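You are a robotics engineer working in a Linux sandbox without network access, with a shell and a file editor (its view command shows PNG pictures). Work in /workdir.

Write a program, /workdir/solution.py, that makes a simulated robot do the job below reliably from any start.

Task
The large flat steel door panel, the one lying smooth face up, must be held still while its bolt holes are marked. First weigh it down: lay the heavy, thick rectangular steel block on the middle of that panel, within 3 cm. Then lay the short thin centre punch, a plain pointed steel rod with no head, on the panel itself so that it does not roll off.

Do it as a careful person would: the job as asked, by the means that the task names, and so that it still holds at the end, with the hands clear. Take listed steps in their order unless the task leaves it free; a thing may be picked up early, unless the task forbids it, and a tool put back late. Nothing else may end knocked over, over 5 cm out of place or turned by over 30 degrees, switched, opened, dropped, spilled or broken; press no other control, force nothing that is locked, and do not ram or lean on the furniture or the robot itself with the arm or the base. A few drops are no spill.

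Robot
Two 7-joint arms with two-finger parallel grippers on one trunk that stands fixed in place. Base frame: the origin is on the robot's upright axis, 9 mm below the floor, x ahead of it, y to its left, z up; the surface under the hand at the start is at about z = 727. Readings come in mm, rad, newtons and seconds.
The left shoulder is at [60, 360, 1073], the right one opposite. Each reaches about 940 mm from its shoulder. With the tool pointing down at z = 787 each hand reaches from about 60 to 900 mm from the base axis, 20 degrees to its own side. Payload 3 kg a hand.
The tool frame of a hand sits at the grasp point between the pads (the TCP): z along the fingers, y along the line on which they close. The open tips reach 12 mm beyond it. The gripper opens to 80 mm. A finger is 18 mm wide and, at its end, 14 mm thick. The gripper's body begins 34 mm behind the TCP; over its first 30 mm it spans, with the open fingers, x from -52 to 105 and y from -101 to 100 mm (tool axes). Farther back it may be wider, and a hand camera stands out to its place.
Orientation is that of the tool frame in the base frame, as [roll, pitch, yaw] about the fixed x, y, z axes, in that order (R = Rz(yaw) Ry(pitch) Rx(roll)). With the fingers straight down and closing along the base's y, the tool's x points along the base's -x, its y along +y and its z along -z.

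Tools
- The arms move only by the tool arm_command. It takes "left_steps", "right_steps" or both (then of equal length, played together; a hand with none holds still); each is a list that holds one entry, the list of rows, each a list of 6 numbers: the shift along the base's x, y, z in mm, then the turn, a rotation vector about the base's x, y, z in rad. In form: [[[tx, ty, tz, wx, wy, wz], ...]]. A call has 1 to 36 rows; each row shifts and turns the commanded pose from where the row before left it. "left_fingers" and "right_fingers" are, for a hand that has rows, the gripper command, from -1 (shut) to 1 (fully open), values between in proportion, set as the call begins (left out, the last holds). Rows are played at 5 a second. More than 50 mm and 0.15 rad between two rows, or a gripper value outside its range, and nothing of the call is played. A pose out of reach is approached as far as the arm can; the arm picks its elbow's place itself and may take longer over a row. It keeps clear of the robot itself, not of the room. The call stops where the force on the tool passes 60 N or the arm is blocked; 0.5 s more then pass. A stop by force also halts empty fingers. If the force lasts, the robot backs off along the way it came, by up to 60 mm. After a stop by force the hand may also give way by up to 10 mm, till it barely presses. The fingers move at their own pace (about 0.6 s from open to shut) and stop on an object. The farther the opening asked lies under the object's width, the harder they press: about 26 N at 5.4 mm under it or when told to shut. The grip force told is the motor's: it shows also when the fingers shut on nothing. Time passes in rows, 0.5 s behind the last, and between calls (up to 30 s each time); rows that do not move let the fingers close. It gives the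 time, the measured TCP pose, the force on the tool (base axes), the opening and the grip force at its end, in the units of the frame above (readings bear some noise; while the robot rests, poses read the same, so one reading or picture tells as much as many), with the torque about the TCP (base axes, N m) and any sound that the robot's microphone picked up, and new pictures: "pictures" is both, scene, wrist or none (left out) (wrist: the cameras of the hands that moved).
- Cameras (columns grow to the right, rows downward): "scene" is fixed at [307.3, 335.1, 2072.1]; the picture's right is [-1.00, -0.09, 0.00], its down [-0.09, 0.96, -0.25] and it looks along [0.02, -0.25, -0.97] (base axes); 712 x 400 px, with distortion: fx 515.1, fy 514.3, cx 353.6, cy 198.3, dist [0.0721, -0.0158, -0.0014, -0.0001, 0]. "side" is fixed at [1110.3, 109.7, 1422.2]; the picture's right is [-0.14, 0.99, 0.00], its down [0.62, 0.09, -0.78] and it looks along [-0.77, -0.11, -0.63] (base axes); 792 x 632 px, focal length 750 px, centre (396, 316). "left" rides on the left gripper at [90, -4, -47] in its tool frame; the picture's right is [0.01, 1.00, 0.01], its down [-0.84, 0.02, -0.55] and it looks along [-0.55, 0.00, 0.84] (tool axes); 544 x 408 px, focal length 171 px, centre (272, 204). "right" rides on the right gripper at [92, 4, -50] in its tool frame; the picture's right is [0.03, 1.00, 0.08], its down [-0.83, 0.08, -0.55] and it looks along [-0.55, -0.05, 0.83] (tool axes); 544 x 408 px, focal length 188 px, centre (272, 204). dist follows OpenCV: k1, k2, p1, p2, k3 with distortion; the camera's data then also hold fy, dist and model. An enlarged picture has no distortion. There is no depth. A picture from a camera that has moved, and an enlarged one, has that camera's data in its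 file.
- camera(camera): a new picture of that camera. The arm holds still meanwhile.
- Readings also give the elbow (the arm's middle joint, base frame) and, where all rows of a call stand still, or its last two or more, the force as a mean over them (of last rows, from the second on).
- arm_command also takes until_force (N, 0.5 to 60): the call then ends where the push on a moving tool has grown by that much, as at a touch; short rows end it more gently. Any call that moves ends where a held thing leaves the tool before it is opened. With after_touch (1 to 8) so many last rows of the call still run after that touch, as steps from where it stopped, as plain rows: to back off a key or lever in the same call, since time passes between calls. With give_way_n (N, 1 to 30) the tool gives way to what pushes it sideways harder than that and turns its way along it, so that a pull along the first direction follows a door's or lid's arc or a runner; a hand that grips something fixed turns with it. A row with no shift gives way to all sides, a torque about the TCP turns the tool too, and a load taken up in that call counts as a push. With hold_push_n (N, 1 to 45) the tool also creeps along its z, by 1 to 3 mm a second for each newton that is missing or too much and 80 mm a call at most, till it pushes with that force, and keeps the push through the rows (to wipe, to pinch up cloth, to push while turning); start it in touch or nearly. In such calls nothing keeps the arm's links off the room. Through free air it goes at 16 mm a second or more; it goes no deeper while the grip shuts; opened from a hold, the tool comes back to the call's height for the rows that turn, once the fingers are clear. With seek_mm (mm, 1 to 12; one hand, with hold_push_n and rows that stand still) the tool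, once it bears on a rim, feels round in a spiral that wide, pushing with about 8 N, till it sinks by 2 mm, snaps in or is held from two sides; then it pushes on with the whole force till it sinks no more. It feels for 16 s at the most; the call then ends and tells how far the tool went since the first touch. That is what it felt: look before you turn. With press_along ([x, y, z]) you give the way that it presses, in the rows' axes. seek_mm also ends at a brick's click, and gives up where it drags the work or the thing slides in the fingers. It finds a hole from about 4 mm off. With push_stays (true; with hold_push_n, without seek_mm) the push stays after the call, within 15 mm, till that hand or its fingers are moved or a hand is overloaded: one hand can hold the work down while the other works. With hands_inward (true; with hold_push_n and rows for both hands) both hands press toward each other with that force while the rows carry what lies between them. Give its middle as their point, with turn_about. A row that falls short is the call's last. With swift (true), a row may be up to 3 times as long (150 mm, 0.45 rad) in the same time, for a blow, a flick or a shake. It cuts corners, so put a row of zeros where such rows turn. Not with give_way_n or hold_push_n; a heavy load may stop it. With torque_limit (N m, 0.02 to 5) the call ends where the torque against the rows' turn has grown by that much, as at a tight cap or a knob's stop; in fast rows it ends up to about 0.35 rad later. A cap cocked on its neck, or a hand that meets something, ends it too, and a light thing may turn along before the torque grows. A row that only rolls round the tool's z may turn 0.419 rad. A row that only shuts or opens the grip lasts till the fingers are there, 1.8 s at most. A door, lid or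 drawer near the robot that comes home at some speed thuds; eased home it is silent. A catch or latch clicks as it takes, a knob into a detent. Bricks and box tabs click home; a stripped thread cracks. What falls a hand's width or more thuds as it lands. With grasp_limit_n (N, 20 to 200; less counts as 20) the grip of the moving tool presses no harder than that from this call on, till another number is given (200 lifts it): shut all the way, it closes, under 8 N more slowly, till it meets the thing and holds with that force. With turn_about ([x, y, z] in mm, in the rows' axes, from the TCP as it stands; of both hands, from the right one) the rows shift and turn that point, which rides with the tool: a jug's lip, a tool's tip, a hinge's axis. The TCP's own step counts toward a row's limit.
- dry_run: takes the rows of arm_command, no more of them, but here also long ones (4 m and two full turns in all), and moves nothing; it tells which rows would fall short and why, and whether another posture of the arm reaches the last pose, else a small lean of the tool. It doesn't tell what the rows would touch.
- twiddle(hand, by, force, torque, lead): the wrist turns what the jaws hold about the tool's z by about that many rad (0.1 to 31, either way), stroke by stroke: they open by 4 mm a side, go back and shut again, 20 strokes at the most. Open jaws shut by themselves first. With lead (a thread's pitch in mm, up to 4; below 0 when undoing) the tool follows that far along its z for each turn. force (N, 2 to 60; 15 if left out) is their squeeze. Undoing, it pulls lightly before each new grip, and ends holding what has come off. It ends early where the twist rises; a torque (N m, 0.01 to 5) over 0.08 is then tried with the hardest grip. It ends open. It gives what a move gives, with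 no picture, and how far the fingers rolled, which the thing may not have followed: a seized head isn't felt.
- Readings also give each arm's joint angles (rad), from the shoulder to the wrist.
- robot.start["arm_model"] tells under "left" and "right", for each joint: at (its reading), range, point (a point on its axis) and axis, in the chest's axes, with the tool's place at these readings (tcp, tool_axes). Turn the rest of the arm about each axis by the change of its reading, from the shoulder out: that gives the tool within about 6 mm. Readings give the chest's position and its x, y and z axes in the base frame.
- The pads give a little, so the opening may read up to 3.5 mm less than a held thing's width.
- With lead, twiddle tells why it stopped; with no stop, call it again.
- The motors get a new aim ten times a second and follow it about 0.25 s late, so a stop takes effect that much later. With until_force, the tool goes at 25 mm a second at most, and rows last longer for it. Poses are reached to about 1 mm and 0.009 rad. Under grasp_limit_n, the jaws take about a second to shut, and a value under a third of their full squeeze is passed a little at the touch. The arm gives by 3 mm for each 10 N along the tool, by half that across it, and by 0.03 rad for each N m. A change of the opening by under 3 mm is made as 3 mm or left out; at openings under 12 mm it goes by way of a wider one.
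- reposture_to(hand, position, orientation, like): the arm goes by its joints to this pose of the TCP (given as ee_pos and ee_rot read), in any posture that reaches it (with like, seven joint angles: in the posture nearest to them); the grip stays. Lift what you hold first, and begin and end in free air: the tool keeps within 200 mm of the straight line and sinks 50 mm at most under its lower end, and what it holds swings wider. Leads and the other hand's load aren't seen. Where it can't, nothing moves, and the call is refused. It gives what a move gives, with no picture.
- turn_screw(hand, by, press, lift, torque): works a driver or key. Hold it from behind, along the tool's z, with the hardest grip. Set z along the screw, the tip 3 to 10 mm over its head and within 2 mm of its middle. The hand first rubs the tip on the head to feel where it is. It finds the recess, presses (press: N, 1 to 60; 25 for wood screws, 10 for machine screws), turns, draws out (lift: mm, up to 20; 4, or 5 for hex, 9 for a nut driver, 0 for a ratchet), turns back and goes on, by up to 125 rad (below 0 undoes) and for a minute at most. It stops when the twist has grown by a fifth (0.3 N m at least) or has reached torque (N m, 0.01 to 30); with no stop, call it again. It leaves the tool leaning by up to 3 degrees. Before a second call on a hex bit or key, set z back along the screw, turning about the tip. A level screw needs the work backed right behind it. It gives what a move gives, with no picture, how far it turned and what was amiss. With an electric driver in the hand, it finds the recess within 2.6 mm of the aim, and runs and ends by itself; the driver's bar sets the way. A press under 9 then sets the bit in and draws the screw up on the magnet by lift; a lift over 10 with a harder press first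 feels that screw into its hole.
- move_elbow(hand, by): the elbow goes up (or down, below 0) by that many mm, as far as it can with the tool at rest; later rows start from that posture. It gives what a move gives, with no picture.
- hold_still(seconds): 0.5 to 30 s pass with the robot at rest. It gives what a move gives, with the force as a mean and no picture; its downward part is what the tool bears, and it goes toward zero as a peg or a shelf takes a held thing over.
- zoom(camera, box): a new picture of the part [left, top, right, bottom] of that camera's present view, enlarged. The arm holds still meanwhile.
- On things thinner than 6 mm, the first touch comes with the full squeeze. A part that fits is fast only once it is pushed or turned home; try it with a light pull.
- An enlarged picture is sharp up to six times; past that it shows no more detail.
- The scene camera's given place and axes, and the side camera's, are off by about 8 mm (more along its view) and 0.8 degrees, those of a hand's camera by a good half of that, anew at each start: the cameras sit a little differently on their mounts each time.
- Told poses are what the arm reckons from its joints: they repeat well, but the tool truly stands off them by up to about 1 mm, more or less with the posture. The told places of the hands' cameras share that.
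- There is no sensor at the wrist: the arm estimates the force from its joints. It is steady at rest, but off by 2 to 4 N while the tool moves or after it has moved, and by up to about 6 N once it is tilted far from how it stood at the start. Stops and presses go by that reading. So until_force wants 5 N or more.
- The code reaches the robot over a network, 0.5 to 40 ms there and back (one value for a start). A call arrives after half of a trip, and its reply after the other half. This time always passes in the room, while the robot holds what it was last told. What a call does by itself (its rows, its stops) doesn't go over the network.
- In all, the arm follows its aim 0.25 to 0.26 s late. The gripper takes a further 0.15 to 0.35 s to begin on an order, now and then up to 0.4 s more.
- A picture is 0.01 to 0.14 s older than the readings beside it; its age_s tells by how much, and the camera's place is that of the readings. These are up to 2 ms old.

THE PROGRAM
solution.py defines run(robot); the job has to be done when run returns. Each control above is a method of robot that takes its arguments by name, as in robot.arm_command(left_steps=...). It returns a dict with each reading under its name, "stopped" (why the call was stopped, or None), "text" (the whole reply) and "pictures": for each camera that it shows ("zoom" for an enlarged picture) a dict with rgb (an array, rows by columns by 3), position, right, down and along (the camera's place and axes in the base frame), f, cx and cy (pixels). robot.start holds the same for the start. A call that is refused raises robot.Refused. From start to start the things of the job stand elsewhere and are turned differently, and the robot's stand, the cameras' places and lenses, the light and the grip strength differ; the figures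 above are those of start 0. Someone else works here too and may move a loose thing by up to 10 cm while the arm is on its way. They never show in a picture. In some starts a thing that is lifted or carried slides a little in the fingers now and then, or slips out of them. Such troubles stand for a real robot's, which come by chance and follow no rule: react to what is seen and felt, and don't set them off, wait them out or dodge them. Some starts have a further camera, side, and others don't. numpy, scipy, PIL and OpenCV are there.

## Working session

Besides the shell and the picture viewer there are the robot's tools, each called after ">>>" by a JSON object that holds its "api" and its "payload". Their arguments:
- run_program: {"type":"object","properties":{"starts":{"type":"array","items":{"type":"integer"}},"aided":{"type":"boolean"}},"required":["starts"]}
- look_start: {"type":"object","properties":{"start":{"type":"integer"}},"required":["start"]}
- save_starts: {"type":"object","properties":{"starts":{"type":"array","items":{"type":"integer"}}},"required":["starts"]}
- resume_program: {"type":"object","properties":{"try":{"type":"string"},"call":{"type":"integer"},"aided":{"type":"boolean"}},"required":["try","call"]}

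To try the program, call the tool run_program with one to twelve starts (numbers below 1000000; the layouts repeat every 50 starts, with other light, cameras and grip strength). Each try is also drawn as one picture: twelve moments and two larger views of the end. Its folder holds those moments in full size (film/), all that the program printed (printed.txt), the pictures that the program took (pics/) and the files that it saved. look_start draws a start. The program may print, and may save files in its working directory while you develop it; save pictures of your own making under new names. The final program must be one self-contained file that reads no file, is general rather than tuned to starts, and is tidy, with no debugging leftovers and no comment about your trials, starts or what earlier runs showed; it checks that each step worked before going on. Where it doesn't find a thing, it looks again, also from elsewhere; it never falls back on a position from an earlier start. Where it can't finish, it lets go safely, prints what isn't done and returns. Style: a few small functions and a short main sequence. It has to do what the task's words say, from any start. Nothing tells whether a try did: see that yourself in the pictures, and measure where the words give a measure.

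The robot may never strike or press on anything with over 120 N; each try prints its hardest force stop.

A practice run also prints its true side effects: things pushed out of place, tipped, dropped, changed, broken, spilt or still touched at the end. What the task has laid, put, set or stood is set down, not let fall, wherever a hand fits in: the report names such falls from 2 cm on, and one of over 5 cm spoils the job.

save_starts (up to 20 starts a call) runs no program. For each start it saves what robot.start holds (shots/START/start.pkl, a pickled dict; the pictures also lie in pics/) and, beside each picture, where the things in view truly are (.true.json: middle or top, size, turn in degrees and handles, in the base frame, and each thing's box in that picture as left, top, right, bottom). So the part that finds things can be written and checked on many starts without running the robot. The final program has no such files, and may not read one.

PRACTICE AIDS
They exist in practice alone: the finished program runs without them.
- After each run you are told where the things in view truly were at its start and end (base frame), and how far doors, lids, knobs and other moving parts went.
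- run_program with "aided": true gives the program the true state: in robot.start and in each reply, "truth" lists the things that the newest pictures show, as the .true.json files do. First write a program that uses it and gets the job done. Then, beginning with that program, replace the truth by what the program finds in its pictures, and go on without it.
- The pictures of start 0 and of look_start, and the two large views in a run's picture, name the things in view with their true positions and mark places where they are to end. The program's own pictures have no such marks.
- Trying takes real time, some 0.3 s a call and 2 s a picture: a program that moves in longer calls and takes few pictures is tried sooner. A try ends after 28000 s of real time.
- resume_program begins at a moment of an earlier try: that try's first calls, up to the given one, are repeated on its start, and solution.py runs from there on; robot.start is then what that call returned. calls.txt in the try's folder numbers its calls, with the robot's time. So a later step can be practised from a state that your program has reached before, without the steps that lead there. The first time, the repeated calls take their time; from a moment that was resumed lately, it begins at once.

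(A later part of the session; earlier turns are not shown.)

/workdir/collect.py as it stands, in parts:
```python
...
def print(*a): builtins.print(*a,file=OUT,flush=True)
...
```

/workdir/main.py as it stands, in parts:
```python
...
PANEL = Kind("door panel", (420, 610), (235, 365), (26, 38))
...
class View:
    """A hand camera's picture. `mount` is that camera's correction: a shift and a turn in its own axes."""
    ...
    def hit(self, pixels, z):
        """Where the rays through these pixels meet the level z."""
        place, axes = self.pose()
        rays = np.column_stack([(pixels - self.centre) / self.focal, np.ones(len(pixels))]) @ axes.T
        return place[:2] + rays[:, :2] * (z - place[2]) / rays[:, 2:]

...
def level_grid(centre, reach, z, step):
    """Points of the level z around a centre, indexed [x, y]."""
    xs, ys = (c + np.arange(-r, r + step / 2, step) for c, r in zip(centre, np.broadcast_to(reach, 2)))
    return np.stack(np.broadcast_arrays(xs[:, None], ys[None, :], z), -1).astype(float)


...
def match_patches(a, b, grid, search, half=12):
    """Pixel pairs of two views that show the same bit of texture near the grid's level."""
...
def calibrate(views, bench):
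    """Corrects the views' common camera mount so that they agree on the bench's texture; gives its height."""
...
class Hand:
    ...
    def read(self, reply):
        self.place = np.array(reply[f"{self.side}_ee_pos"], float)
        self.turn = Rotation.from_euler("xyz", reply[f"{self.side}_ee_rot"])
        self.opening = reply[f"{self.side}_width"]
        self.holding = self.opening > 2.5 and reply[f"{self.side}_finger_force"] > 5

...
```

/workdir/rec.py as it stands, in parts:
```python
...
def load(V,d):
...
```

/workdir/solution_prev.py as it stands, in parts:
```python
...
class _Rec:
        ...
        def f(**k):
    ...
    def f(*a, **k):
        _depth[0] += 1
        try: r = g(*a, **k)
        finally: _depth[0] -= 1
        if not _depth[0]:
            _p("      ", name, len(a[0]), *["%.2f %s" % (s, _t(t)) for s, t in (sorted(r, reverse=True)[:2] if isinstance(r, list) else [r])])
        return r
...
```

```bash
cd /workdir && cat solution.py
```

```text
"""Weighs the door panel down with the steel block, then lays the centre punch on the panel.

Everything is found with the hand cameras. Lengths are in mm and places in the base frame.
"""
import itertools
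from collections import namedtuple

import cv2
import numpy as np
from scipy.optimize import least_squares
from scipy.spatial.transform import Rotation

Kind = namedtuple("Kind", "name lengths widths heights")
PANEL = Kind("door panel", (420, 610), (235, 365), (26, 38))
BLOCK = Kind("steel block", (110, 162), (44, 68), (21, 33))
PUNCH = Kind("centre punch", (60, 100), (9, 17), (9, 9))

FINGERTIP = 12  # how far the tips reach beyond the TCP
TRAVEL = 170  # height over the bench at which an empty hand travels
TRIES = 20


class Stuck(Exception):
    """The job can't go on."""


class Thing(namedtuple("Thing", "x y yaw length width foot height")):
    """A thing as seen: its middle, the heading of its long side, its size and the level that it lies on."""

    @property
    def xy(self):
        return np.array([self.x, self.y])

    @property
    def top(self):
        return self.foot + self.height

    def at(self, along, across, z):
        c, s = np.cos(self.yaw), np.sin(self.yaw)
        return np.stack(np.broadcast_arrays(self.x + c * along - s * across, self.y + s * along + c * across, z), -1)

    def shifted(self, along, across):
        x, y, _ = self.at(along, across, 0)
        return self._replace(x=x, y=y)

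    def distance(self, other):
        return np.linalg.norm(self.xy - other.xy)

    def margin(self, other):
        """How far the other's middle lies inside this outline."""
        along, across, _ = Rotation.from_euler("z", -self.yaw).apply([*(other.xy - self.xy), 0])
        return min(self.length / 2 - abs(along), self.width / 2 - abs(across))

    def overlap(self, other):
        """How far the other's inner end reaches into this outline."""
        return max(self.margin(other.shifted(end * other.length / 2, 0)) for end in (1, -1))


# Pictures

def corners(xs, ys, zs):
    return list(itertools.product(xs, ys, zs))


class View:
    """A hand camera's picture. `mount` is that camera's correction: a shift and a turn in its own axes."""

    def __init__(self, picture, mount, tcp, tool, opening):
        self.image = np.log(picture["rgb"].astype(np.float32) + 15)
        self.told_place = np.array(picture["position"], float)
        self.told_axes = np.column_stack([picture[k] for k in ("right", "down", "along")])
        self.focal, self.centre = picture["f"], np.array([picture["cx"], picture["cy"]])
        self.mount = mount
        self.clear = np.ones(self.image.shape[:2], np.uint8)
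        pad = opening / 2 - 3
        finger = np.array(corners((-14, 14), (pad, pad + 23), (17,)) + corners((-16, 16), (pad, pad + 39), (-40,)))
        for part in (finger, finger * [1, -1, 1], corners((-40, 32), (-200, 200), (-70, -30))):
            outline = self.project(tcp + tool.apply(part))
            cv2.fillConvexPoly(self.clear, cv2.convexHull(outline.astype(np.int32)), 0)

    def pose(self):
        return (self.told_place + self.told_axes @ self.mount[:3],
                self.told_axes @ Rotation.from_rotvec(self.mount[3:]).as_matrix())

    def project(self, points):
        place, axes = self.pose()
        local = (points - place) @ axes
        return (self.centre + self.focal * local[..., :2] / np.maximum(local[..., 2:], 1)).clip(-9999, 9999)

    def hit(self, pixels, z):
        """Where the rays through these pixels meet the level z."""
        place, axes = self.pose()
        rays = np.column_stack([(pixels - self.centre) / self.focal, np.ones(len(pixels))]) @ axes.T
        return place[:2] + rays[:, :2] * (z - place[2]) / rays[:, 2:]

    def sample(self, points):
        """The log colours at a 2-D array of points, and which of them are well in sight."""
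        pixels = self.project(points).astype(np.float32)
        colours = cv2.remap(self.image, pixels, None, cv2.INTER_LINEAR, borderMode=cv2.BORDER_REPLICATE)
        sight = self.told_place - points
        steep = np.hypot(sight[..., 0], sight[..., 1]) < 1.7 * sight[..., 2] + 100
        return colours, (cv2.remap(self.clear, pixels, None, cv2.INTER_NEAREST) > 0) & steep


def level_grid(centre, reach, z, step):
    """Points of the level z around a centre, indexed [x, y]."""
    xs, ys = (c + np.arange(-r, r + step / 2, step) for c, r in zip(centre, np.broadcast_to(reach, 2)))
    return np.stack(np.broadcast_arrays(xs[:, None], ys[None, :], z), -1).astype(float)


def blur(image, sigma):
    return cv2.GaussianBlur(image, (0, 0), sigma)


def stress_hue(colours, weight=3):
    """Weighs hue over brightness, which glare and shadows change more."""
    return weight * colours - (weight - 1) * colours.mean(-1, keepdims=True)


def fuse(views, grid, feature):
    """The mean of a feature map over the views that see each grid point."""
    total, count = 0, 0.2
    for view in views:
        colours, seen = view.sample(grid)
        seen = np.atleast_3d(cv2.erode(seen.astype(np.float32), None))
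        total, count = total + np.atleast_3d(feature(colours)) * seen, count + seen
    return (total / count).astype(np.float32).squeeze()


def best_places(maps, grid, turn, scorer):
    """Tries a pattern at all places and headings; gives the best few (x, y, yaw, length, width), well apart."""
    step, size = grid[1, 0, 0] - grid[0, 0, 0], int(np.hypot(*grid.shape[:2]))
    found = []
    for yaw in np.radians(np.arange(0, 180, turn)):
        axes = np.array([[np.cos(yaw), -np.sin(yaw)], [np.sin(yaw), np.cos(yaw)]])
        origin = (np.array(grid.shape[:2]) - 1) / 2 - axes @ [size / 2, size / 2]
        turned = cv2.warpAffine(maps, np.column_stack([axes[::-1, ::-1], origin[::-1]]), (size, size),
                                flags=cv2.INTER_LINEAR | cv2.WARP_INVERSE_MAP)
        for scores, length, width in scorer(turned, yaw):
            cell = np.unravel_index(scores.argmax(), scores.shape)
            xy = grid[0, 0, :2] + step * (origin + axes @ (cell + (size - np.array(scores.shape)) / 2))
            found.append((scores[cell], *xy, yaw, length * step, width * step))
    places = []
    for _, *place in sorted(found, reverse=True):
        if len(places) < 6 and all(np.hypot(place[0] - p[0], place[1] - p[1]) > 25 for p in places):
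            places.append(place)
    return places


# Camera mounts and the bench's height

def match_patches(a, b, grid, search, half=12):
    """Pixel pairs of two views that show the same bit of texture near the grid's level."""
    (flat_a, seen_a), (flat_b, seen_b) = a.sample(grid), b.sample(grid)
    flat_a, flat_b = (np.tanh(12 * (blur(f.mean(2), 0.8) - blur(f.mean(2), 4))) for f in (flat_a, flat_b))
    wide, pairs = half + search, []
    for i, j in itertools.product(*(range(wide, n - wide, half) for n in grid.shape[:2])):
        patch, window = (np.s_[i - r:i + r + 1, j - r:j + r + 1] for r in (half, wide))
        if not (seen_a[patch].all() and seen_b[patch].all()):
            continue
        fit = cv2.matchTemplate(flat_b[window], flat_a[patch], cv2.TM_CCOEFF_NORMED)
        u, v = np.unravel_index(fit.argmax(), fit.shape)
        if fit[u, v] < 0.55 or min(u, v) == 0 or max(u, v) == 2 * search or (fit > 0.85 * fit[u, v]).sum() > 12:
            continue
        fine = [(p - r) / (2 * (p - 2 * q + r)) for p, q, r in (fit[u - 1:u + 2, v], fit[u, v - 1:v + 2])]
        shift = (np.array([u, v]) + fine - search) * (grid[1, 0, 0] - grid[0, 0, 0])
        pairs.append([grid[i, j], grid[i, j] + [*shift, 0]])
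    pairs = np.reshape(pairs, (-1, 2, 3))
    return a.project(pairs[:, 0]), b.project(pairs[:, 1])


def calibrate(views, bench):
    """Corrects the views' common camera mount so that they agree on the bench's texture; gives its height."""
    mount, spread = views[0].mount, np.array([5, 5, 5, 0.01, 0.01, 0.01, 5])
    centre = np.mean([v.told_place[:2] for v in views], 0) + [100, 0]

    def gaps(z):
        return np.vstack([a.hit(in_a, z) - b.hit(in_b, z) for a, b, in_a, in_b in matches])

    def residuals(guess):
        mount[:] = guess[:6]
        return np.r_[gaps(guess[6])[on_bench].ravel(), guess[:6] / spread[:6]]

    for search, limits in ((30, (20, 8, 4)), (6, (4, 2, 1.5))):
        grid = level_grid(centre, (400, 500), bench, 2)
        matches = [(a, b, *match_patches(a, b, grid, search)) for a, b in itertools.combinations(views, 2)]
        levels = bench + np.arange(-4 * search, 4 * search, 2)
        bench = max(levels, key=lambda z: np.exp(-(gaps(z) ** 2).sum(1) / (3 * search)).sum())
        for limit in limits:
            on_bench = np.linalg.norm(gaps(bench), axis=1) < limit
            if on_bench.sum() < 40:
                mount[:] = 0
                return np.nan
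            best = least_squares(residuals, np.r_[mount, bench], x_scale=spread, loss="soft_l1", f_scale=limit / 4).x
            mount[:], bench = best[:6], best[6]
    return bench


# Finding the panel and the block

def misfit(thing, kind):
    """By how many mm a thing's size lies outside the ranges of its kind."""
    sizes = (thing.length, thing.width, thing.height)
    return sum(max(low - size, size - high, 0) for size, (low, high) in zip(sizes, kind[1:]))


def edge_field(colours):
    """Edges as vectors of up to unit length, at twice the angle of their normal."""
    gx, gy = np.gradient(blur(stress_hue(colours), 0.7), axis=(0, 1))
    xx, yy, xy = (gx * gx).sum(2), (gy * gy).sum(2), (gx * gy).sum(2)
    return np.dstack([xx - yy, 2 * xy]) / (xx + yy + 0.012)[..., None]


def edge_contrast(views, box, start=0.02, stop=0.45):
    """How clearly a box's four top and four bottom edges show, over this share of each edge from its middle out."""
    run = np.r_[-stop:-start:12j, start:stop:12j]
    end, side = np.array([[1, -1, 0, 0] * 2, [0, 0, 1, -1] * 2])[..., None]
    along, across = box.length * (end / 2 + abs(side) * run), box.width * (side / 2 + abs(end) * run)
    z = np.repeat([box.top, box.foot], 4)[:, None]
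    points = box.at(along, across, z)
    outward = box.at(along + end, across + side, z) - points
    total, count = 0, 1
    for view in views:
        sight = view.told_place - points
        pixel = outward * np.linalg.norm(sight, axis=2, keepdims=True) / view.focal
        colours, seen = view.sample(np.vstack([points + pixel, points - pixel]))
        change = np.linalg.norm(stress_hue(colours[:8] - colours[8:]).reshape(8, -1, 4, 3).mean(2), axis=2)
        seen = (seen[:8] & seen[8:]).reshape(8, -1, 4).all(2)
        facing = np.r_[np.ones(4), 10 * ((sight * outward).sum(2) / sight[..., 2])[4:, 0]].clip(0, 1)
        total, count = total + facing * (seen * change / (change + 0.5)).sum(1), count + seen.sum(1)
    return (total / count).reshape(2, 4)


def fit_box(views, box, kind):
    """Moves a box onto the edges in the views; gives how much it looks like a plain free box, and the box."""
    def merit(b):
        top, bottom = edge_contrast(views, b)
        return top.sum() + 0.6 * bottom.sum() - 0.2 * misfit(b, kind)

    changes = [lambda b, d: b.shifted(d, 0), lambda b, d: b.shifted(0, d),
               lambda b, d: b._replace(yaw=b.yaw + d / b.length), lambda b, d: b._replace(height=b.height + d / 2)]
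    for half in (0.5, -0.5):
        changes += [lambda b, d, s=half: b.shifted(s * d, 0)._replace(length=b.length + d),
                    lambda b, d, s=half: b.shifted(0, s * d)._replace(width=b.width + d)]
    for reach, change in itertools.product(np.sqrt(box.length) * np.array([0.6, 0.4, 0.15]), changes):
        box = max((change(box, d) for d in sorted(np.linspace(-reach, reach, 11), key=abs)), key=merit)

    sides = edge_contrast(views, box).max(0)
    past_corners = edge_contrast(views, box, 0.58, 0.8)[0]
    along, across = (np.arange(-half, half, 3) for half in (0.42 * box.length, 0.36 * box.width))
    clutter = fuse(views, box.at(along[:, None], across, box.top), lambda c: np.linalg.norm(edge_field(c), axis=2))
    return (sides.min() + sides.mean() - clutter.mean()) / 2 - past_corners.mean() - 0.14, box


def find_boxes(views, kind, centre, reach, foot):
    step, height = np.sqrt(kind.widths[0]) / 2.2, np.mean(kind.heights)
    grid = level_grid(centre, np.add(reach, kind.lengths[1] / 2), foot + height, step)
    lengths, widths = (range(round(low / step), round(high / step) + 1, 2) for low, high in (kind.lengths, kind.widths))

    def scorer(field, yaw):
        facing = field @ np.float32([np.cos(2 * yaw), np.sin(2 * yaw)])
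        end_sums, side_sums = np.cumsum(facing, 1), np.cumsum(-facing, 0)
        for n, m in itertools.product(lengths, widths):
            end, side = (end_sums[:, m:] - end_sums[:, :-m]) / m, (side_sums[n:] - side_sums[:-n]) / n
            weakest = np.minimum(np.minimum(end[n:], end[:-n]), np.minimum(side[:, m:], side[:, :-m]))
            yield end[n:] + end[:-n] + side[:, m:] + side[:, :-m] + 3 * weakest, n, m

    places = best_places(fuse(views, grid, edge_field), grid, 16 / step, scorer)
    return [fit_box(views, Thing(*place, foot, height), kind) for place in places]


def slide_box(view, box):
    """Slides a box that is gripped by its sides along its length, to where the view shows its corners."""
    tried = (box.shifted(along, across)._replace(foot=box.foot + up)
             for along, across, up in itertools.product(range(-66, 67, 3), (-1, 0, 1), range(-4, 5)))
    return max(tried, key=lambda b: (edge_contrast([view], b, 0.3, 0.48) - edge_contrast([view], b, 0.53, 0.68)).sum())


# Finding the punch

def streaks(colours):
    """From 0 to 1: how far each point stands out as part of something thin, by its colour or its sharp shading."""
    colours = blur(colours, 0.6)
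    ground = cv2.medianBlur(np.uint8(colours * 45 + 0.5), 23).astype(np.float32) / 45
    tint = np.linalg.norm(stress_hue(blur(colours - ground, 0.8), 7), axis=2)
    shading = (colours - blur(colours, 1.5)).mean(2)
    contrast = cv2.morphologyEx(np.hypot(0.3 * tint, 4 * shading), cv2.MORPH_CLOSE, np.ones((5, 5)))
    thin = cv2.morphologyEx(contrast, cv2.MORPH_TOPHAT, cv2.getStructuringElement(cv2.MORPH_ELLIPSE, (13, 13)))
    return thin ** 2 / (thin ** 2 + 0.2 ** 2)


def redness(colours):
    red = colours[..., 0] - colours[..., 1]
    return red - np.median(red)


def asymmetry(colours):
    """How much the two sides of a picture's middle column differ."""
    return np.linalg.norm(stress_hue(blur(colours - colours[:, ::-1], 2), 12), axis=2)


def fit_rod(views, rod, kind):
    """Moves a rod onto the streak under it; gives how much that looks like plain straight steel, and the rod."""
    along, across = 1.5 * np.arange(-52, 53), 1.5 * np.arange(-20, 21)
    for _ in range(3):
        grid = rod.at(along[:, None], across, rod.foot + rod.height / 2)
        strength = fuse(views, grid, streaks)
        streak = strength * (abs(across) < 9)
        level = np.median(streak.max(1)[abs(along) < 25])
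        solid = streak.max(1) > level / 2
        body = solid & (np.cumsum(~solid) == np.cumsum(~solid)[len(along) // 2])
        if body.sum() < 10 or level < 0.1:
            return -1, rod
        spine = streak[body] @ across / streak[body].sum(1)
        line, middle = np.polyfit(along[body], spine, 1), along[body].mean()
        rod = rod.shifted(middle, np.polyval(line, middle))._replace(yaw=rod.yaw + line[0], length=1.5 * body.sum())

    core, flank, past_ends = abs(across) < 2.5, abs(across - 13) < 3, abs(along - middle) - rod.length / 2
    width = np.percentile(1.5 * strength[body][:, abs(across) < 15].sum(1) / level, 85)
    flaws = (0.05 * misfit(rod._replace(width=width), kind),
             0.07 * spine.var(),
             0.024 * streak[abs(past_ends - 14) < 11].max(1).sum(),
             5 * max(fuse(views, grid, redness)[body][:, core].mean() - 0.06, 0),
             fuse(views, grid, asymmetry)[body][:, flank].mean() ** 2 / 3,
             1 - np.any([view.sample(grid)[1] for view in views], 0)[past_ends < 20].mean())
    return 0.7 * strength[body][:, core].mean() - sum(flaws) - 0.15, rod


def find_rods(views, kind, centre, reach, foot):
    thickness = kind.heights[0]
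    grid = level_grid(centre, np.add(reach, 70), foot + thickness / 2, 1.5)

    def scorer(strength, _):
        stub, flank = cv2.blur(strength, (3, 13)), cv2.blur(strength, (5, 41))
        core = np.minimum(np.minimum(np.roll(stub, 13, 0), np.roll(stub, -13, 0)), stub)
        clutter = np.roll(flank, 9, 1) + np.roll(flank, -9, 1) + np.roll(stub, 40, 0) + np.roll(stub, -40, 0)
        yield core - 0.7 * clutter, 50, thickness / 1.5

    places = best_places(fuse(views, grid, streaks), grid, 5, scorer)
    return [fit_rod(views, Thing(*place, foot, thickness), kind) for place in places]


# The hands

def pointing_down(yaw=0.0, pitch=0.0):
    return Rotation.from_euler("yz", [np.pi + pitch, yaw])


class Hand:
    def __init__(self, robot, side):
        self.robot, self.side, self.sign = robot, side, 1 if side == "left" else -1
        self.shoulder = np.array(robot.start["arm_model"][side]["point"][0][:2])
        self.mount = np.zeros(6)
        self.read(robot.start)
        self.aim, self.aim_turn = self.place, self.turn

    def read(self, reply):
        self.place = np.array(reply[f"{self.side}_ee_pos"], float)
        self.turn = Rotation.from_euler("xyz", reply[f"{self.side}_ee_rot"])
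        self.opening = reply[f"{self.side}_width"]
        self.holding = self.opening > 2.5 and reply[f"{self.side}_finger_force"] > 5

    def move(self, place, turn=None, step=40, rest=1, opening=None, **options):
        """Goes straight to a pose in rows of up to `step` mm; tells whether it came through unstopped."""
        turn = self.aim_turn if turn is None else turn
        way = np.r_[place - self.aim, (turn * self.aim_turn.inv()).as_rotvec()]
        count = int(min(max(np.linalg.norm(way[:3]) / step, np.linalg.norm(way[3:]) / 0.13) + 1, 36 - rest))
        options[f"{self.side}_steps"] = [[(way / count).tolist()] * count + [[0.0] * 6] * rest]
        if opening is not None:
            options[f"{self.side}_fingers"] = float(min(opening / 40 - 1, 1))
        reply = self.robot.arm_command(**options)
        self.read(reply)
        arrived = not reply["stopped"] and np.linalg.norm(self.place - place) < 12
        self.aim, self.aim_turn = (np.array(place, float), turn) if arrived else (self.place, self.turn)
        return arrived

    def to_height(self, z, **options):
        return self.move([*self.aim[:2], z], **options)

    def feel_down(self, z, force):
        """Sinks slowly toward the height z, till something pushes back."""
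        free = True
        while free and self.aim[2] > z:
            free = self.to_height(max(z, self.aim[2] - 34), step=1, until_force=force)

    def set_opening(self, width):
        self.move(self.aim, rest=4, opening=width)

    def heading(self, thing):
        """The yaw that closes the fingers across a thing, of the two the easier for the wrist."""
        least = -np.pi / 2 - self.sign * np.pi / 4
        return (thing.yaw - least) % np.pi + least

    def lean(self, thing):
        """The pitch along a thing near the shoulder that keeps the elbow from folding to its stop."""
        outward, yaw = thing.xy - self.shoulder, self.heading(thing)
        reach = np.linalg.norm(outward)
        return np.clip((325 - reach) / 200, 0, 0.3) * (outward @ [np.cos(yaw), np.sin(yaw)]) / reach

    def aligned(self, thing):
        return pointing_down(self.heading(thing), self.lean(thing))

    def look(self):
        picture = self.robot.camera(camera=self.side)["pictures"][self.side]
        return View(picture, self.mount, self.place, self.turn, self.opening)

    def sweep(self, shift):
        """Views of this hand's half of the bench from several places and angles."""
        views = [self.look()]
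        for x, y, z, yaw, pitch in ((450, 200, 50, 0, 0), (560, 420, -30, 1.05, 0.26),
                                    (520, 330, -30, -1.05, -0.17), (520, 480, 20, 0, 0.35)):
            self.move(np.add([x, y, z], shift) * [1, self.sign, 1], pointing_down(self.sign * yaw, pitch))
            views.append(self.look())
        return views


# The bench and what is known of it

class Bench:
    def __init__(self, robot):
        self.hands = [Hand(robot, "right"), Hand(robot, "left")]
        self.high = np.mean([hand.place[2] for hand in self.hands])
        self.z = self.high - 270
        self.shifts = itertools.cycle(np.array([(0, 0, 0), (-70, 50, 50), (50, 100, 30)]) + [0, 0, self.high])
        self.overview = []
        self.last = {}
        self.misses = 0
        self.sizes = {kind: kind for kind in (PANEL, BLOCK, PUNCH)}

    def survey(self):
        """Looks over the whole bench, each time from other places; gives each hand's views."""
        shift = next(self.shifts)
        sweeps = [hand.sweep(shift) for hand in self.hands]
        self.overview = sweeps[0] + sweeps[1]
        return sweeps

    def measure(self):
        """Surveys the bench till the two hands' cameras agree on its height."""
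        for _ in range(3):
            heights = [calibrate(views, self.z) for views in self.survey()]
            if np.ptp(heights) < 8:
                self.z = np.mean(heights)
                return
        raise Stuck("the bench's height can't be measured")

    def detect(self, views, kind, centre=(560, 0), reach=(320, 800)):
        """The things of a kind that the views show on the bench or on the panel, the likeliest first."""
        finder = find_rods if kind is PUNCH else find_boxes
        found = finder(views, self.sizes[kind], centre, reach, self.z)
        if kind is not PANEL:
            panel = self.last[PANEL]
            found += finder(views, self.sizes[kind], centre, reach, panel.top)
            found = [(score, thing) for score, thing in found
                     if (panel.overlap(thing) > 6 if thing.foot > self.z else panel.overlap(thing) < 22)]
        return [thing for score, thing in sorted(found, reverse=True) if score > 0]

    def rise(self, hand):
        """Takes a hand up to where it can travel: straight up or, if the arm can't, also forward."""
        for forward in (0, 40):
            if hand.aim[2] < self.z + TRAVEL - 1:
                hand.move([hand.aim[0] + forward, hand.aim[1], self.z + TRAVEL], step=25)

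    def park(self, hand):
        place = np.array([450, hand.sign * 520, self.high])
        if np.linalg.norm(hand.aim - place) > 90:
            self.rise(hand)
            hand.move(place, pointing_down(), opening=80)

    def hand_for(self, thing):
        """The nearer hand, with the other one out of its way."""
        hand, other = self.hands if thing.y < 0 else self.hands[::-1]
        self.park(other)
        return hand

    def close_views(self, kind, thing, higher):
        hand = self.hand_for(thing)
        self.rise(hand)
        if kind is PANEL:
            turn, place = pointing_down(), np.array([thing.x - 70, thing.y, thing.top + 280 + higher])
        else:
            turn, place = hand.aligned(thing), np.array([thing.x, thing.y, thing.foot + TRAVEL + higher])
        views = []
        for offset in (turn.apply([-20, -60, -20]), 0):
            hand.move(place + offset, turn, opening=80)
            views.append(hand.look())
        return views

    def guesses(self, kind):
        """Where to look for a thing: where it last was or the survey shows it, then where new surveys do."""
        yield from [self.last[kind]] if kind in self.last else self.detect(self.overview, kind)[:3]
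        for _ in range(3):
            for hand in self.hands:
                self.park(hand)
            self.survey()
            yield from self.detect(self.overview, kind)[:3]

    def find(self, kind):
        """Where a thing is now, from a fresh close look."""
        for guess in self.guesses(kind):
            for higher, turn in ((0, 0), (70, 0), (0, np.pi / 2)):
                views = self.close_views(kind, guess._replace(yaw=guess.yaw + turn), higher)
                found = self.detect(views, kind, guess.xy, 130 + higher)
                if found:
                    return self.remember(kind, found[0])
        raise Stuck(f"the {kind.name} can't be found")

    def remember(self, kind, thing):
        if kind is BLOCK and kind not in self.last:
            self.sizes[kind] = Kind(kind.name, *((s - 2, s + 2) for s in (thing.length, thing.width, thing.height)))
        self.last[kind] = thing
        return thing


# Handling

def grip_point(panel, rod, misses):
    """A point of a rod where the fingers clear the panel's edge: near its middle, or elsewhere after misses."""
    def room(point):
        margins = [panel.margin(point.shifted(0, side)) for side in (-30, 30)]
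        return min(25, min(margins) if rod.foot > panel.foot else -max(margins))

    return max((rod.shifted(along, 0) for along in np.roll((0, 7, -7, 14, -14, 21, -21), misses // 2)), key=room)


def grip(bench, hand, kind, thing):
    """Shuts the fingers across a thing; tells whether it was still there and is now held by its middle."""
    hand.move([*thing.xy, thing.foot + TRAVEL], hand.aligned(thing))
    clear, touch = max(thing.top, bench.last[PANEL].top) + FINGERTIP + 8, thing.foot + FINGERTIP
    if kind is PUNCH:
        hand.to_height(clear, opening=thing.width + (14 if bench.misses % 2 else 24))
        hand.feel_down(touch - 6, 7)
    else:
        hand.to_height(clear, opening=thing.width + 18)
        hand.feel_down(touch + 3, 9)
    if hand.place[2] > touch + 5:
        return False
    hand.set_opening(0)
    if not hand.holding or abs(hand.opening - thing.width) > 8:
        return False
    held = thing._replace(x=hand.place[0], y=hand.place[1], width=hand.opening)
    return kind is PUNCH or slide_box(hand.look(), held).distance(held) < 12


def set_down(bench, hand, force):
    """Lowers what the hand holds till it rests, then lets go."""
    if hand.holding:
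        hand.feel_down(bench.z, force)
    if hand.holding:
        hand.set_opening(hand.opening + 16)


def transfer(bench, kind, thing, goal):
    """Takes a thing up, carries it low over the panel and sets it down at the goal."""
    hand = bench.hand_for(thing)
    if grip(bench, hand, kind, thing):
        height = hand.place[2] - thing.foot + goal.foot + 13 + thing.height / 2
        turn = pointing_down(hand.heading(goal), hand.lean(thing))
        if not (hand.to_height(height, step=10) and hand.holding and hand.move([*goal.xy, height], turn, step=20)):
            print(f"The {kind.name} {'met something' if hand.holding else 'slipped out'} on the way.")
        bench.last[kind], bench.misses = goal._replace(x=hand.place[0], y=hand.place[1]), 0
        set_down(bench, hand, 20 if kind is BLOCK else 6)
    else:
        print(f"The {kind.name} wasn't gripped where it was seen; looking again.")
        bench.misses += 1
        if hand.holding:
            hand.set_opening(hand.opening + 16)
    bench.rise(hand)
    if bench.misses > TRIES // 2:
        raise Stuck(f"the {kind.name} can't be gripped")


def weigh_down(bench):
    """Brings the block onto the panel's middle, unless it is seen there."""
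    for _ in range(TRIES):
        panel, block = bench.find(PANEL), bench.find(BLOCK)
        if block.distance(panel) < 15:
            return
        transfer(bench, BLOCK, block, block._replace(x=panel.x, y=panel.y, yaw=panel.yaw + np.pi / 2, foot=panel.top))
    raise Stuck("the block doesn't come to lie on the panel's middle")


def lay_punch(bench):
    """Brings the punch onto the panel, halfway between the block and the nearer end, till it is seen at rest."""
    panel = bench.last[PANEL]
    for _ in range(TRIES):
        punch = bench.find(PUNCH)
        if panel.margin(punch) < punch.length / 2 + 15:
            spot = min((panel.shifted(side * panel.length / 4, 0) for side in (1, -1)), key=punch.distance)
            goal = punch._replace(x=spot.x, y=spot.y, yaw=panel.yaw, foot=panel.top)
            transfer(bench, PUNCH, grip_point(panel, punch, bench.misses), goal)
        elif bench.find(PUNCH).distance(punch) < 4:
            return
    raise Stuck("the punch doesn't come to rest on the panel")


def run(robot):
    bench = Bench(robot)
    to_do = ["weighing the panel down", "laying the punch on the panel", "the last check of the block"]
    try:
        bench.measure()
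        for step in (weigh_down, lay_punch, weigh_down):
            step(bench)
            to_do.pop(0)
        print("Done.")
    except (Stuck, robot.Refused) as reason:
        print(f"Stopped: {reason}. Not done: {', '.join(to_do)}.")
    for hand in bench.hands:
        set_down(bench, hand, 20)
        bench.park(hand)
```

View /workdir/runs/017_start40/film.png

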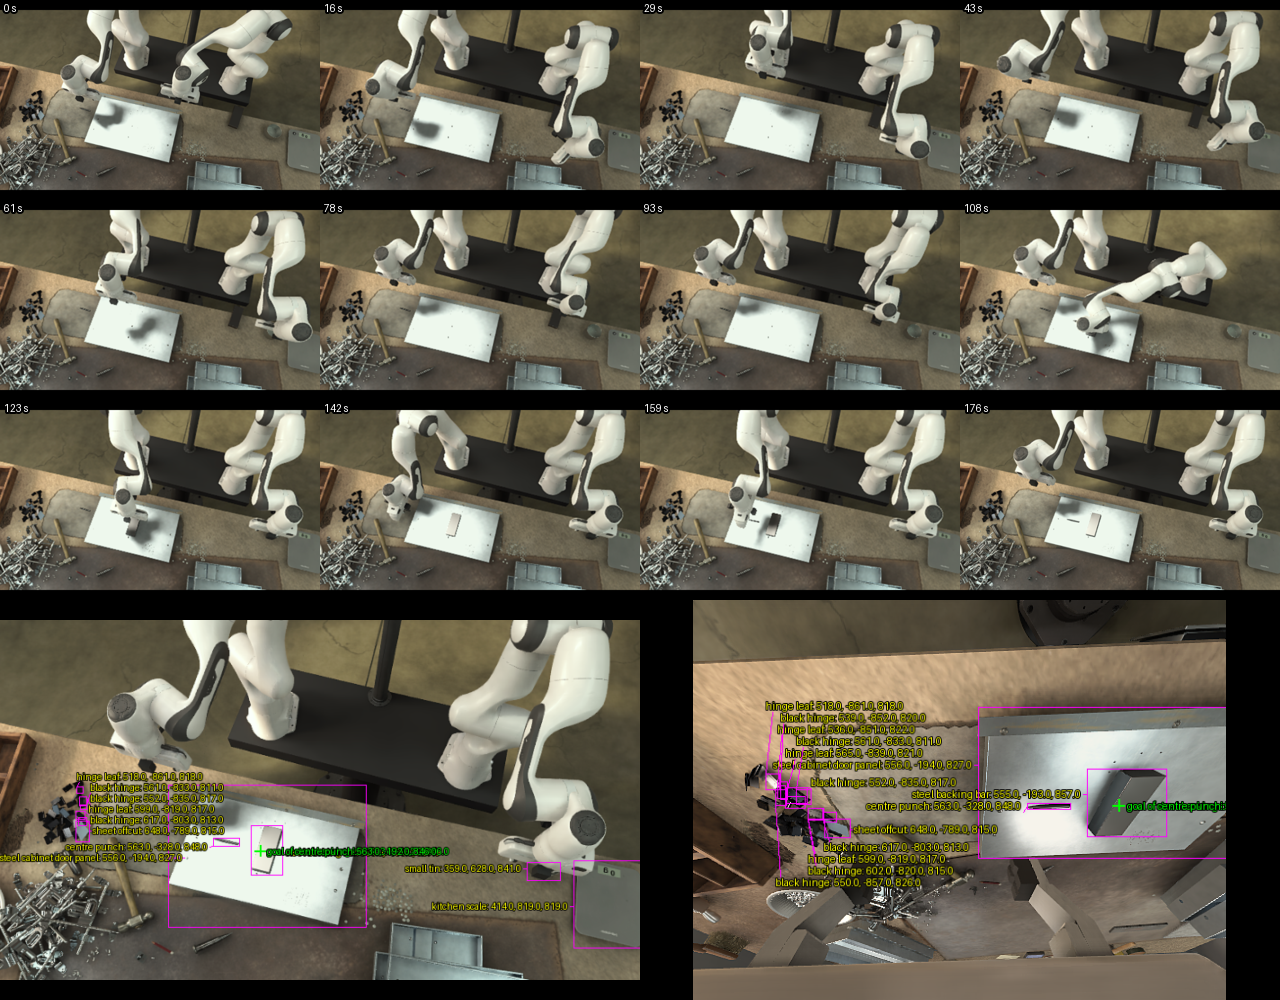

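```bash
cd /workdir && ls runs/017_start40 runs/017_start40/pics | head -70; cat runs/017_start40/pics/$(ls runs/017_start40/pics | grep json | head -1); echo; sed -n 1,80p rec.py; cat mk.sh
```

```text
runs/017_start40:
calls.txt
film
film.png
pics
printed.txt
solution.py

runs/017_start40/pics:
000_left.json
000_left.png
000_right.json
000_right.png
000_scene.json
000_scene.png
000_side.json
000_side.png
001_right.json
001_right.png
003_right.json
003_right.png
005_right.json
005_right.png
008_right.json
008_right.png
010_right.json
010_right.png
011_left.json
011_left.png
013_left.json
013_left.png
016_left.json
016_left.png
018_left.json
018_left.png
021_left.json
021_left.png
022_right.json
022_right.png
025_right.json
025_right.png
027_right.json
027_right.png
030_right.json
030_right.png
032_right.json
032_right.png
033_left.json
033_left.png
035_left.json
035_left.png
038_left.json
038_left.png
040_left.json
040_left.png
043_left.json
043_left.png
046_right.json
046_right.png
048_right.json
048_right.png
052_left.json
052_left.png
054_left.json
054_left.png
062_left.json
062_left.png
074_right.json
074_right.png
076_right.json
{"position": [321.8, 45.0, 1139.7], "right": [0.0871, 0.9962, 0.0066], "down": [0.8429, -0.0772, 0.5324], "along": [0.531, -0.0409, -0.8465], "f": 176.9, "cx": 272.0, "cy": 204.0, "age_s": 0.034}
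"""Load the views of a recorded run, calibrated."""
import pickle,numpy as np,os
from scipy.spatial.transform import Rotation
def load(V,d):
    st,log=pickle.load(open(f'runs/{d}/log.pkl','rb'))
    M={'left':np.zeros(6),'right':np.zeros(6)};cur=st;out=[];T={}
    for i,(n,k,r) in enumerate(log,1):
        T.update({t['name']:t for t in r.get('truth') or []})
        if n=='arm_command': cur=r
        elif n=='camera':
            h=k['camera'];p=r['pictures'][h]
            v=V.View(p,M[h],np.array(cur[h+'_ee_pos']),Rotation.from_euler('xyz',cur[h+'_ee_rot']),cur[h+'_width'])
            v.rgb=p['rgb'];v.n=i;v.hand=h;v.truth=dict(T);v.tcp=np.array(cur[h+'_ee_pos']);out.append(v)
    f=f'runs/{d}/cal.pkl'
    if not os.path.exists(f):
        hi=(st['left_ee_pos'][2]+st['right_ee_pos'][2])/2
        z=np.mean([V.calibrate(out[a:a+5],hi-270) for a in (0,5)])
        c=out[11].tcp+[70,0,0]
        panel=max(V.find_boxes(out[10:12],V.PANEL,c[:2],130,z))[1]
        pickle.dump((z,M,tuple(panel)),open(f,'wb'))
    z,M2,panel=pickle.load(open(f,'rb'))
    for h in M: M[h][:]=M2[h]
    return out,z,V.Thing(*panel)
cat main.py dbg.py > solution.py
if [ -n "$1" ]; then echo "DROPS = $1; LOW = $2" >> solution.py; cat drop.py >> solution.py; fi
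```

```bash
cd /workdir && cat > t_cal40.py <<'E'
import sys,json,glob,numpy as np,cv2,itertools
from PIL import Image
from scipy.spatial.transform import Rotation
import main as V
def mk(f,m):
    p=json.load(open(f));p['rgb']=np.array(Image.open(f[:-5]+'.png').convert('RGB'))
    A=np.column_stack([p[k] for k in('right','down','along')])
    C=np.array([[0,1,0],[-.835,0,-.55],[-.55,0,.835]]).T
    R=Rotation.from_matrix(A@C.T); tcp=np.array(p['position'])-R.apply([91,0,-48])
    v=V.View(p,m,tcp,R,80);v.tcp=tcp;v.rgb=p['rgb'];return v
d=sys.argv[1]
fs=[f for f in sorted(glob.glob(f'runs/{d}/pics/*.json')) if '/000_' not in f]
M=[np.zeros(6),np.zeros(6)]
vs=[mk(f,M[i//5%2]) for i,f in enumerate(fs[:20])]
hi=(vs[0].tcp[2]+vs[5].tcp[2])/2
print('high',hi,vs[0].tcp,vs[5].tcp)
for a in range(0,20,5):
    z=V.calibrate(vs[a:a+5],hi-270);print(a,z,vs[a].mount.round(3))
im=np.vstack([np.hstack([cv2.resize(v.rgb,None,fx=.55,fy=.55,interpolation=cv2.INTER_AREA) for v in vs[a:a+5]]) for a in (0,5)])
Image.fromarray(im).save('dbg_cal40.png')
E
python3 t_cal40.py 017_start40
```

```text
high 1062.7720228011826 [ 514.63031739 -459.44819137 1035.73171384] [ 411.56523973   37.4923144  1089.81233177]
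0 844.2865555588143 [ 1.330e+00  2.589e+00 -1.057e+00 -2.000e-03  1.200e-02 -9.000e-03]
5 811.3169500766695 [ 2.186e+00  2.365e+00 -8.570e+00  4.000e-03  1.000e-03 -9.000e-03]
10 809.179327994204 [ 1.760e+00  2.142e+00 -9.860e-01 -1.000e-03  1.100e-02 -9.000e-03]
15 809.951266252705 [ 1.602e+00  1.665e+00 -7.879e+00  3.000e-03  1.000e-03 -9.000e-03]
```

View /workdir/dbg_cal40.png

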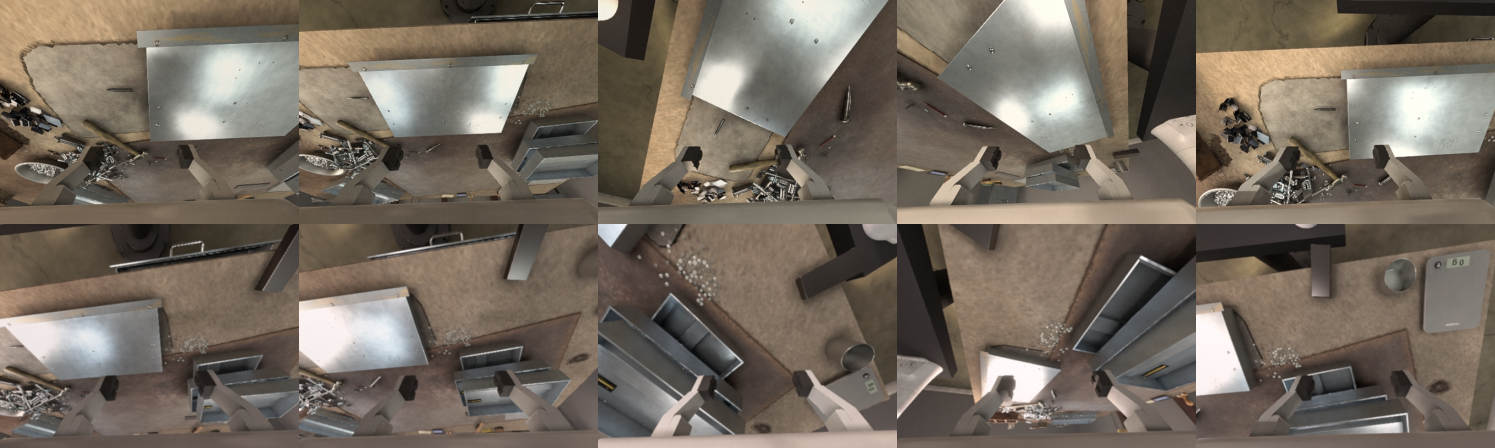

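```bash
cd /workdir && ls runs | tr '\n' ' '; echo; ls runs/*/log.pkl | wc -l; nproc; sed -n 1,40p t_all.py
```

```text
003_start0 004_start1 004_start13 004_start15 004_start2 004_start23 004_start25 004_start28 004_start3 004_start30 004_start33 004_start7 004_start9 005_start7 006_start28 006_start4 006_start5 006_start6 007_start6 008_start10 008_start11 008_start12 008_start14 008_start16 008_start17 008_start18 008_start19 008_start56 008_start8 009_start20 009_start21 009_start22 010_start10 010_start16 010_start21 011_start10 011_start21 012_start22 012_start24 012_start26 012_start27 013_start20 013_start22 013_start24 013_start29 014_start20 014_start22 014_start31 014_start32 015_start100 015_start101 015_start102 015_start103 015_start107 015_start109 015_start113 015_start115 016_start34 016_start73 017_start35 017_start36 017_start37 017_start38 017_start39 017_start40 017_start41 017_start42 
54
2
"""t_all.py PREFIX...: rod scores, proposal ranks and position errors on recorded runs"""
import main as V, rec, data, numpy as np, glob, sys, cv2
from multiprocessing import Pool
V.thin_dark=V.streaks
import t_var
def job(d):
    o=[]
    for kind,n,vs,ctr,reach,z,panel,t in t_var.cases(d):
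        if d=='013_start29' and n: continue
        c=np.array(t['centre'][:2]);a=np.radians(t['yaw']+90)
        f=[(*x,i) for lv in ([z,panel.top] if panel else [z]) for i,x in enumerate(V.find_rods(vs,V.PUNCH,ctr,reach,lv))]
        if panel: f=[x for x in f if (panel.overlap(x[1])>6 if x[1].foot>z else panel.overlap(x[1])<22)]
        tr=[x for x in f if np.linalg.norm(x[1].xy-c)<25];fa=[x for x in f if np.linalg.norm(x[1].xy-c)>=25]
        s,r,i=max(tr) if tr else (-1,V.Thing(*c,a,0,0,0,0),99)
        e=r.xy-c
        o.append((kind,d,n,s,max(fa)[0] if fa else -1,min([x[2] for x in tr if x[0]>s-.05],default=99),e@[np.cos(a),np.sin(a)],e@[-np.sin(a),np.cos(a)],(np.degrees(r.yaw-a)+90)%180-90,r.foot>z,c[2:],panel and panel.overlap(r),t['centre'][2]-z))
    return o
if __name__=='__main__':
    D=[x.split('/')[1] for p in sys.argv[1:] for x in sorted(glob.glob(f'runs/{p}_*'))]
    with Pool(2) as P: R=[x for o in P.map(job,D,1) for x in o]
    f=lambda x:' '.join('%.2f'%v for v in x).replace('0.','.')
    for k in 'SCL':
        A=np.array([r[3:9] for r in R if r[0]==k])
        if not len(A): continue
        print(k,len(A),'true low',f(np.sort(A[:,0])[:8]),'med',f([np.median(A[:,0])]),'| false high',f(-np.sort(-A[:,1])[:6]),'ranks',-np.sort(-A[:,2])[:6])
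        if k!='L': print('   along/across/yaw err',np.percentile(abs(A[:,3:]),[50,95,100],axis=0).T.round(1).tolist())
    for r in R:
        if r[0]=='L' or r[9]!=(r[-1]>18): print(*r[:3],'%.2f'%r[3],'panel level' if r[9] else 'bench level','overlap %.0f, true height %.0f'%r[-2:])
```

```bash
cd /workdir && cat > t_lv.py <<'E'
"""support of each level in the first survey of every recorded layout"""
import sys,json,glob,numpy as np,cv2,itertools,pickle,re
from PIL import Image
from scipy.spatial.transform import Rotation
from multiprocessing import Pool
import main as V
cv2.setNumThreads(1)
def mk(f,m):
    p=json.load(open(f));p['rgb']=np.array(Image.open(f[:-5]+'.png').convert('RGB'))
    A=np.column_stack([p[k] for k in('right','down','along')])
    C=np.array([[0,1,0],[-.835,0,-.55],[-.55,0,.835]]).T
    R=Rotation.from_matrix(A@C.T); tcp=np.array(p['position'])-R.apply([91,0,-48])
    v=V.View(p,m,tcp,R,80);v.tcp=tcp;v.rgb=p['rgb'];return v
def views(d):
    fs=[f for f in sorted(glob.glob(f'runs/{d}/pics/*.json')) if '/000_' not in f][:10]
    if [f.split('_')[-1][0] for f in fs]!=list('rrrrrlllll'): return None,None
    M=[np.zeros(6),np.zeros(6)]
    vs=[mk(f,M[i//5%2]) for i,f in enumerate(fs)]
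    return vs,(vs[0].tcp[2]+vs[5].tcp[2])/2
def runs():
    D={}
    for d in sorted(glob.glob('runs/*')):
        d=d[5:]
        if views(d)[0]: D[d.split('start')[1]]=d
    return list(D.values())
def job(d):
    vs,hi=views(d);out=[]
    for a in (0,5):
        W=vs[a:a+5];z0=hi-270
        centre=np.mean([v.told_place[:2] for v in W],0)+[100,0]
        grid=V.level_grid(centre,(400,500),z0,2)
        ms=[(p,q,*V.match_patches(p,q,grid,30)) for p,q in itertools.combinations(W,2)]
        z=V.calibrate(W,z0)
        gaps=lambda z:np.vstack([p.hit(i,z)-q.hit(j,z) for p,q,i,j in ms])
        L=np.arange(-60,61,1)
        S=np.array([(np.linalg.norm(gaps(z+l),axis=1)<2).sum() for l in L])
        out.append((z,z-z0,S[60],S[L>=22].max(),L[L>=22][S[L>=22].argmax()],S[(L<=-24)&(L>=-42)].max()))
    return d,out
if __name__=='__main__':
    with Pool(2) as P:
        for d,o in P.imap(job,runs()):
            print('%-13s'%d,' | '.join('z %.0f (%+.0f) n %4d above %4d @%2d below %4d'%x for x in o),flush=True)
E
time python3 t_lv.py
```

```text
003_start0    z 729 (+23) n 1643 above 1036 @29 below   44 | z 727 (+21) n 1751 above  696 @29 below   53
006_start28   z 818 (+48) n 1125 above   85 @33 below   12 | z 818 (+47) n 1784 above  343 @34 below    4
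006_start4    z 747 (+19) n 1271 above  196 @30 below   11 | z 745 (+17) n 1438 above  471 @31 below    5
006_start5    z 752 (+14) n 1524 above  451 @30 below   11 | z 751 (+13) n 1284 above  394 @31 below   19
006_start6    z 741 (+20) n 1577 above  712 @30 below    8 | z 742 (+21) n 1537 above  236 @30 below   48
008_start10   z 759 (+37) n 1178 above  184 @32 below   12 | z 759 (+37) n 1420 above  424 @32 below    8
008_start11   z 837 (-26) n  986 above  770 @34 below    6 | z 836 (-26) n 1786 above  213 @36 below  129
008_start12   z 818 (-9) n 1181 above  506 @32 below    4 | z 816 (-11) n 1307 above  230 @33 below   22
008_start14   z 825 (+14) n 1029 above  413 @31 below   13 | z 820 (+9) n 1402 above  254 @34 below   24
008_start16   z 748 (+15) n 1741 above  641 @30 below   61 | z 745 (+12) n 1664 above  505 @31 below    7
008_start17   z 737 (+13) n 1314 above  259 @30 below   10 | z 735 (+12) n 1158 above  279 @30 below    6
008_start18   z 738 (+9) n 1313 above  420 @29 below    8 | z 735 (+7) n 1201 above  236 @31 below   14
008_start19   z 802 (-37) n 1118 above  368 @32 below    3 | z 803 (-36) n 1521 above  477 @33 below   12
008_start56   z 741 (+32) n 1303 above  268 @30 below    2 | z 739 (+29) n 1420 above  176 @23 below   38
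008_start8    z 798 (-46) n 1013 above  630 @32 below   60 | z 797 (-47) n 1156 above  292 @33 below    9
014_start20   z 749 (-40) n 1229 above  499 @31 below   14 | z 749 (-40) n 1186 above  129 @34 below   38
009_start21   z 821 (+22) n 1140 above  187 @34 below    2 | z 820 (+21) n 1408 above  185 @33 below   22
014_start22   z 737 (-13) n 1260 above  381 @29 below    3 | z 735 (-14) n 1480 above  409 @31 below  103
013_start24   z 727 (+20) n 1697 above  495 @29 below   15 | z 723 (+17) n 1228 above  193 @30 below   12
012_start26   z 820 (+40) n 1130 above  765 @33 below    7 | z 818 (+38) n 1599 above  210 @30 below   31
012_start27   z 807 (+10) n 1006 above  265 @34 below    6 | z 807 (+11) n 1471 above  457 @33 below   38
013_start29   z 791 (-3) n 1465 above  163 @33 below    4 | z 791 (-4) n 1547 above  364 @33 below    6
014_start31   z 797 (-8) n  702 above  277 @33 below    5 | z 795 (-10) n 1623 above  189 @33 below   42
014_start32   z 748 (-10) n  951 above  361 @30 below    1 | z 749 (-10) n 1392 above  321 @22 below  156
015_start100  z 730 (+35) n 1125 above  339 @28 below    7 | z 727 (+31) n 1330 above  175 @30 below   25
015_start101  z 729 (-4) n 1258 above  446 @29 below   11 | z 727 (-6) n 1279 above  444 @29 below   60
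015_start102  z 735 (-1) n 1477 above  629 @30 below   41 | z 732 (-5) n 1168 above  297 @31 below    3
015_start103  z 738 (+16) n 1071 above  428 @30 below    3 | z 737 (+15) n 1370 above  466 @31 below   10
015_start107  z 833 (-35) n 1178 above 1042 @33 below    8 | z 833 (-36) n 1427 above  191 @35 below   25
015_start109  z 823 (-20) n 1559 above  834 @33 below   80 | z 822 (-22) n 1330 above  296 @33 below   42
015_start113  z 829 (+30) n 1153 above  457 @33 below    5 | z 827 (+29) n 1746 above  310 @34 below   17
015_start115  z 715 (+23) n 1399 above  229 @28 below    7 | z 714 (+22) n 1623 above  480 @30 below    9
016_start34   z 725 (-31) n 1168 above  289 @29 below    0 | z 725 (-31) n 1283 above  208 @30 below   30
016_start73   z 728 (+28) n 1166 above  240 @30 below    0 | z 730 (+30) n 1411 above   94 @30 below   17
017_start35   z 724 (-3) n 1573 above  660 @28 below  269 | z 723 (-4) n 1585 above  198 @30 below   20
017_start36   z 746 (+6) n 1563 above  521 @30 below   24 | z 744 (+4) n 1288 above  194 @30 below    2
017_start37   z 763 (+49) n 1041 above   78 @31 below    1 | z 762 (+49) n 1601 above  258 @30 below   21
017_start38   z 818 (+24) n 1202 above  511 @34 below    5 | z 817 (+23) n 1783 above  484 @33 below   20
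017_start39   z 743 (-35) n 1145 above  505 @30 below    9 | z 744 (-34) n 1168 above  111 @31 below   15
017_start40   z 844 (+52) n 1163 above   31 @22 below  745 | z 811 (+19) n 1979 above  103 @33 below   35
017_start41   z 743 (-29) n  740 above  353 @30 below   36 | z 743 (-30) n 1524 above  146 @31 below   34
017_start42   z 824 (+45) n  883 above  664 @33 below    0 | z 824 (+46) n 1689 above  134 @33 below   18
real	2m3.626s
user	3m55.278s
sys	0m4.447s
```

```bash
cd /workdir && cp main.py main_v4.py && python3 - <<'E'
s=open('main.py').read()
s=s.replace('''    def residuals(guess):
        mount[:] = guess[:6]
''','''    def on_level(z, limit):
        return np.linalg.norm(gaps(z), axis=1) < limit

    def residuals(guess):
        mount[:] = guess[:6]
''')
s=s.replace('''            on_bench = np.linalg.norm(gaps(bench), axis=1) < limit
''','''            on_bench = on_level(bench, limit)
''')
s=s.replace('''            mount[:], bench = best[:6], best[6]
    return bench
''','''            mount[:], bench = best[:6], best[6]
        # Much texture one panel's thickness lower means that this level is the panel's face.
        count, lower = max(((on_level(z, 2) & ~on_bench).sum(), z) for z in bench - np.arange(*PANEL.heights))
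        if count > on_bench.sum() / 5:
            bench = lower
    return bench
''')
open('main.py','w').write(s)
open('main_t.py','w').write(s.replace("        if count > on_bench.sum() / 5:","        RATIO.append(count / on_bench.sum())\n        if count > on_bench.sum() / 5:")+"\nRATIO=[]\n")
E
cat > t_lv2.py <<'E'
import t_lv,main_t as V,numpy as np
from multiprocessing import Pool
def job(d):
    vs,hi=t_lv.views(d);V.RATIO.clear()
    return d,[V.calibrate(vs[a:a+5],hi-270) for a in (0,5)],list(V.RATIO)
if __name__=='__main__':
    with Pool(2) as P: R=P.map(job,t_lv.runs(),1)
    print(len(R),'largest gap between hands',max(np.ptp(r[1]) for r in R))
    for r in sorted(R,key=lambda r:-max(r[2]))[:6]: print(r[0],np.round(r[1],1),np.round(r[2],3))
E
python3 t_lv2.py; awk 'length>120' main.py
```

```text
42 largest gap between hands 4.450268292464102
017_start40 [810.7 811.3] [0.6 0.  0.  0. ]
014_start32 [748.5 748.7] [0.    0.    0.    0.005]
014_start22 [736.6 735.4] [0.    0.001 0.    0.004]
015_start115 [714.6 713.9] [0.    0.003 0.    0.003]
008_start8 [798.3 797.4] [0.    0.003 0.    0.   ]
015_start109 [823.2 821.9] [0.    0.003 0.    0.001]
```

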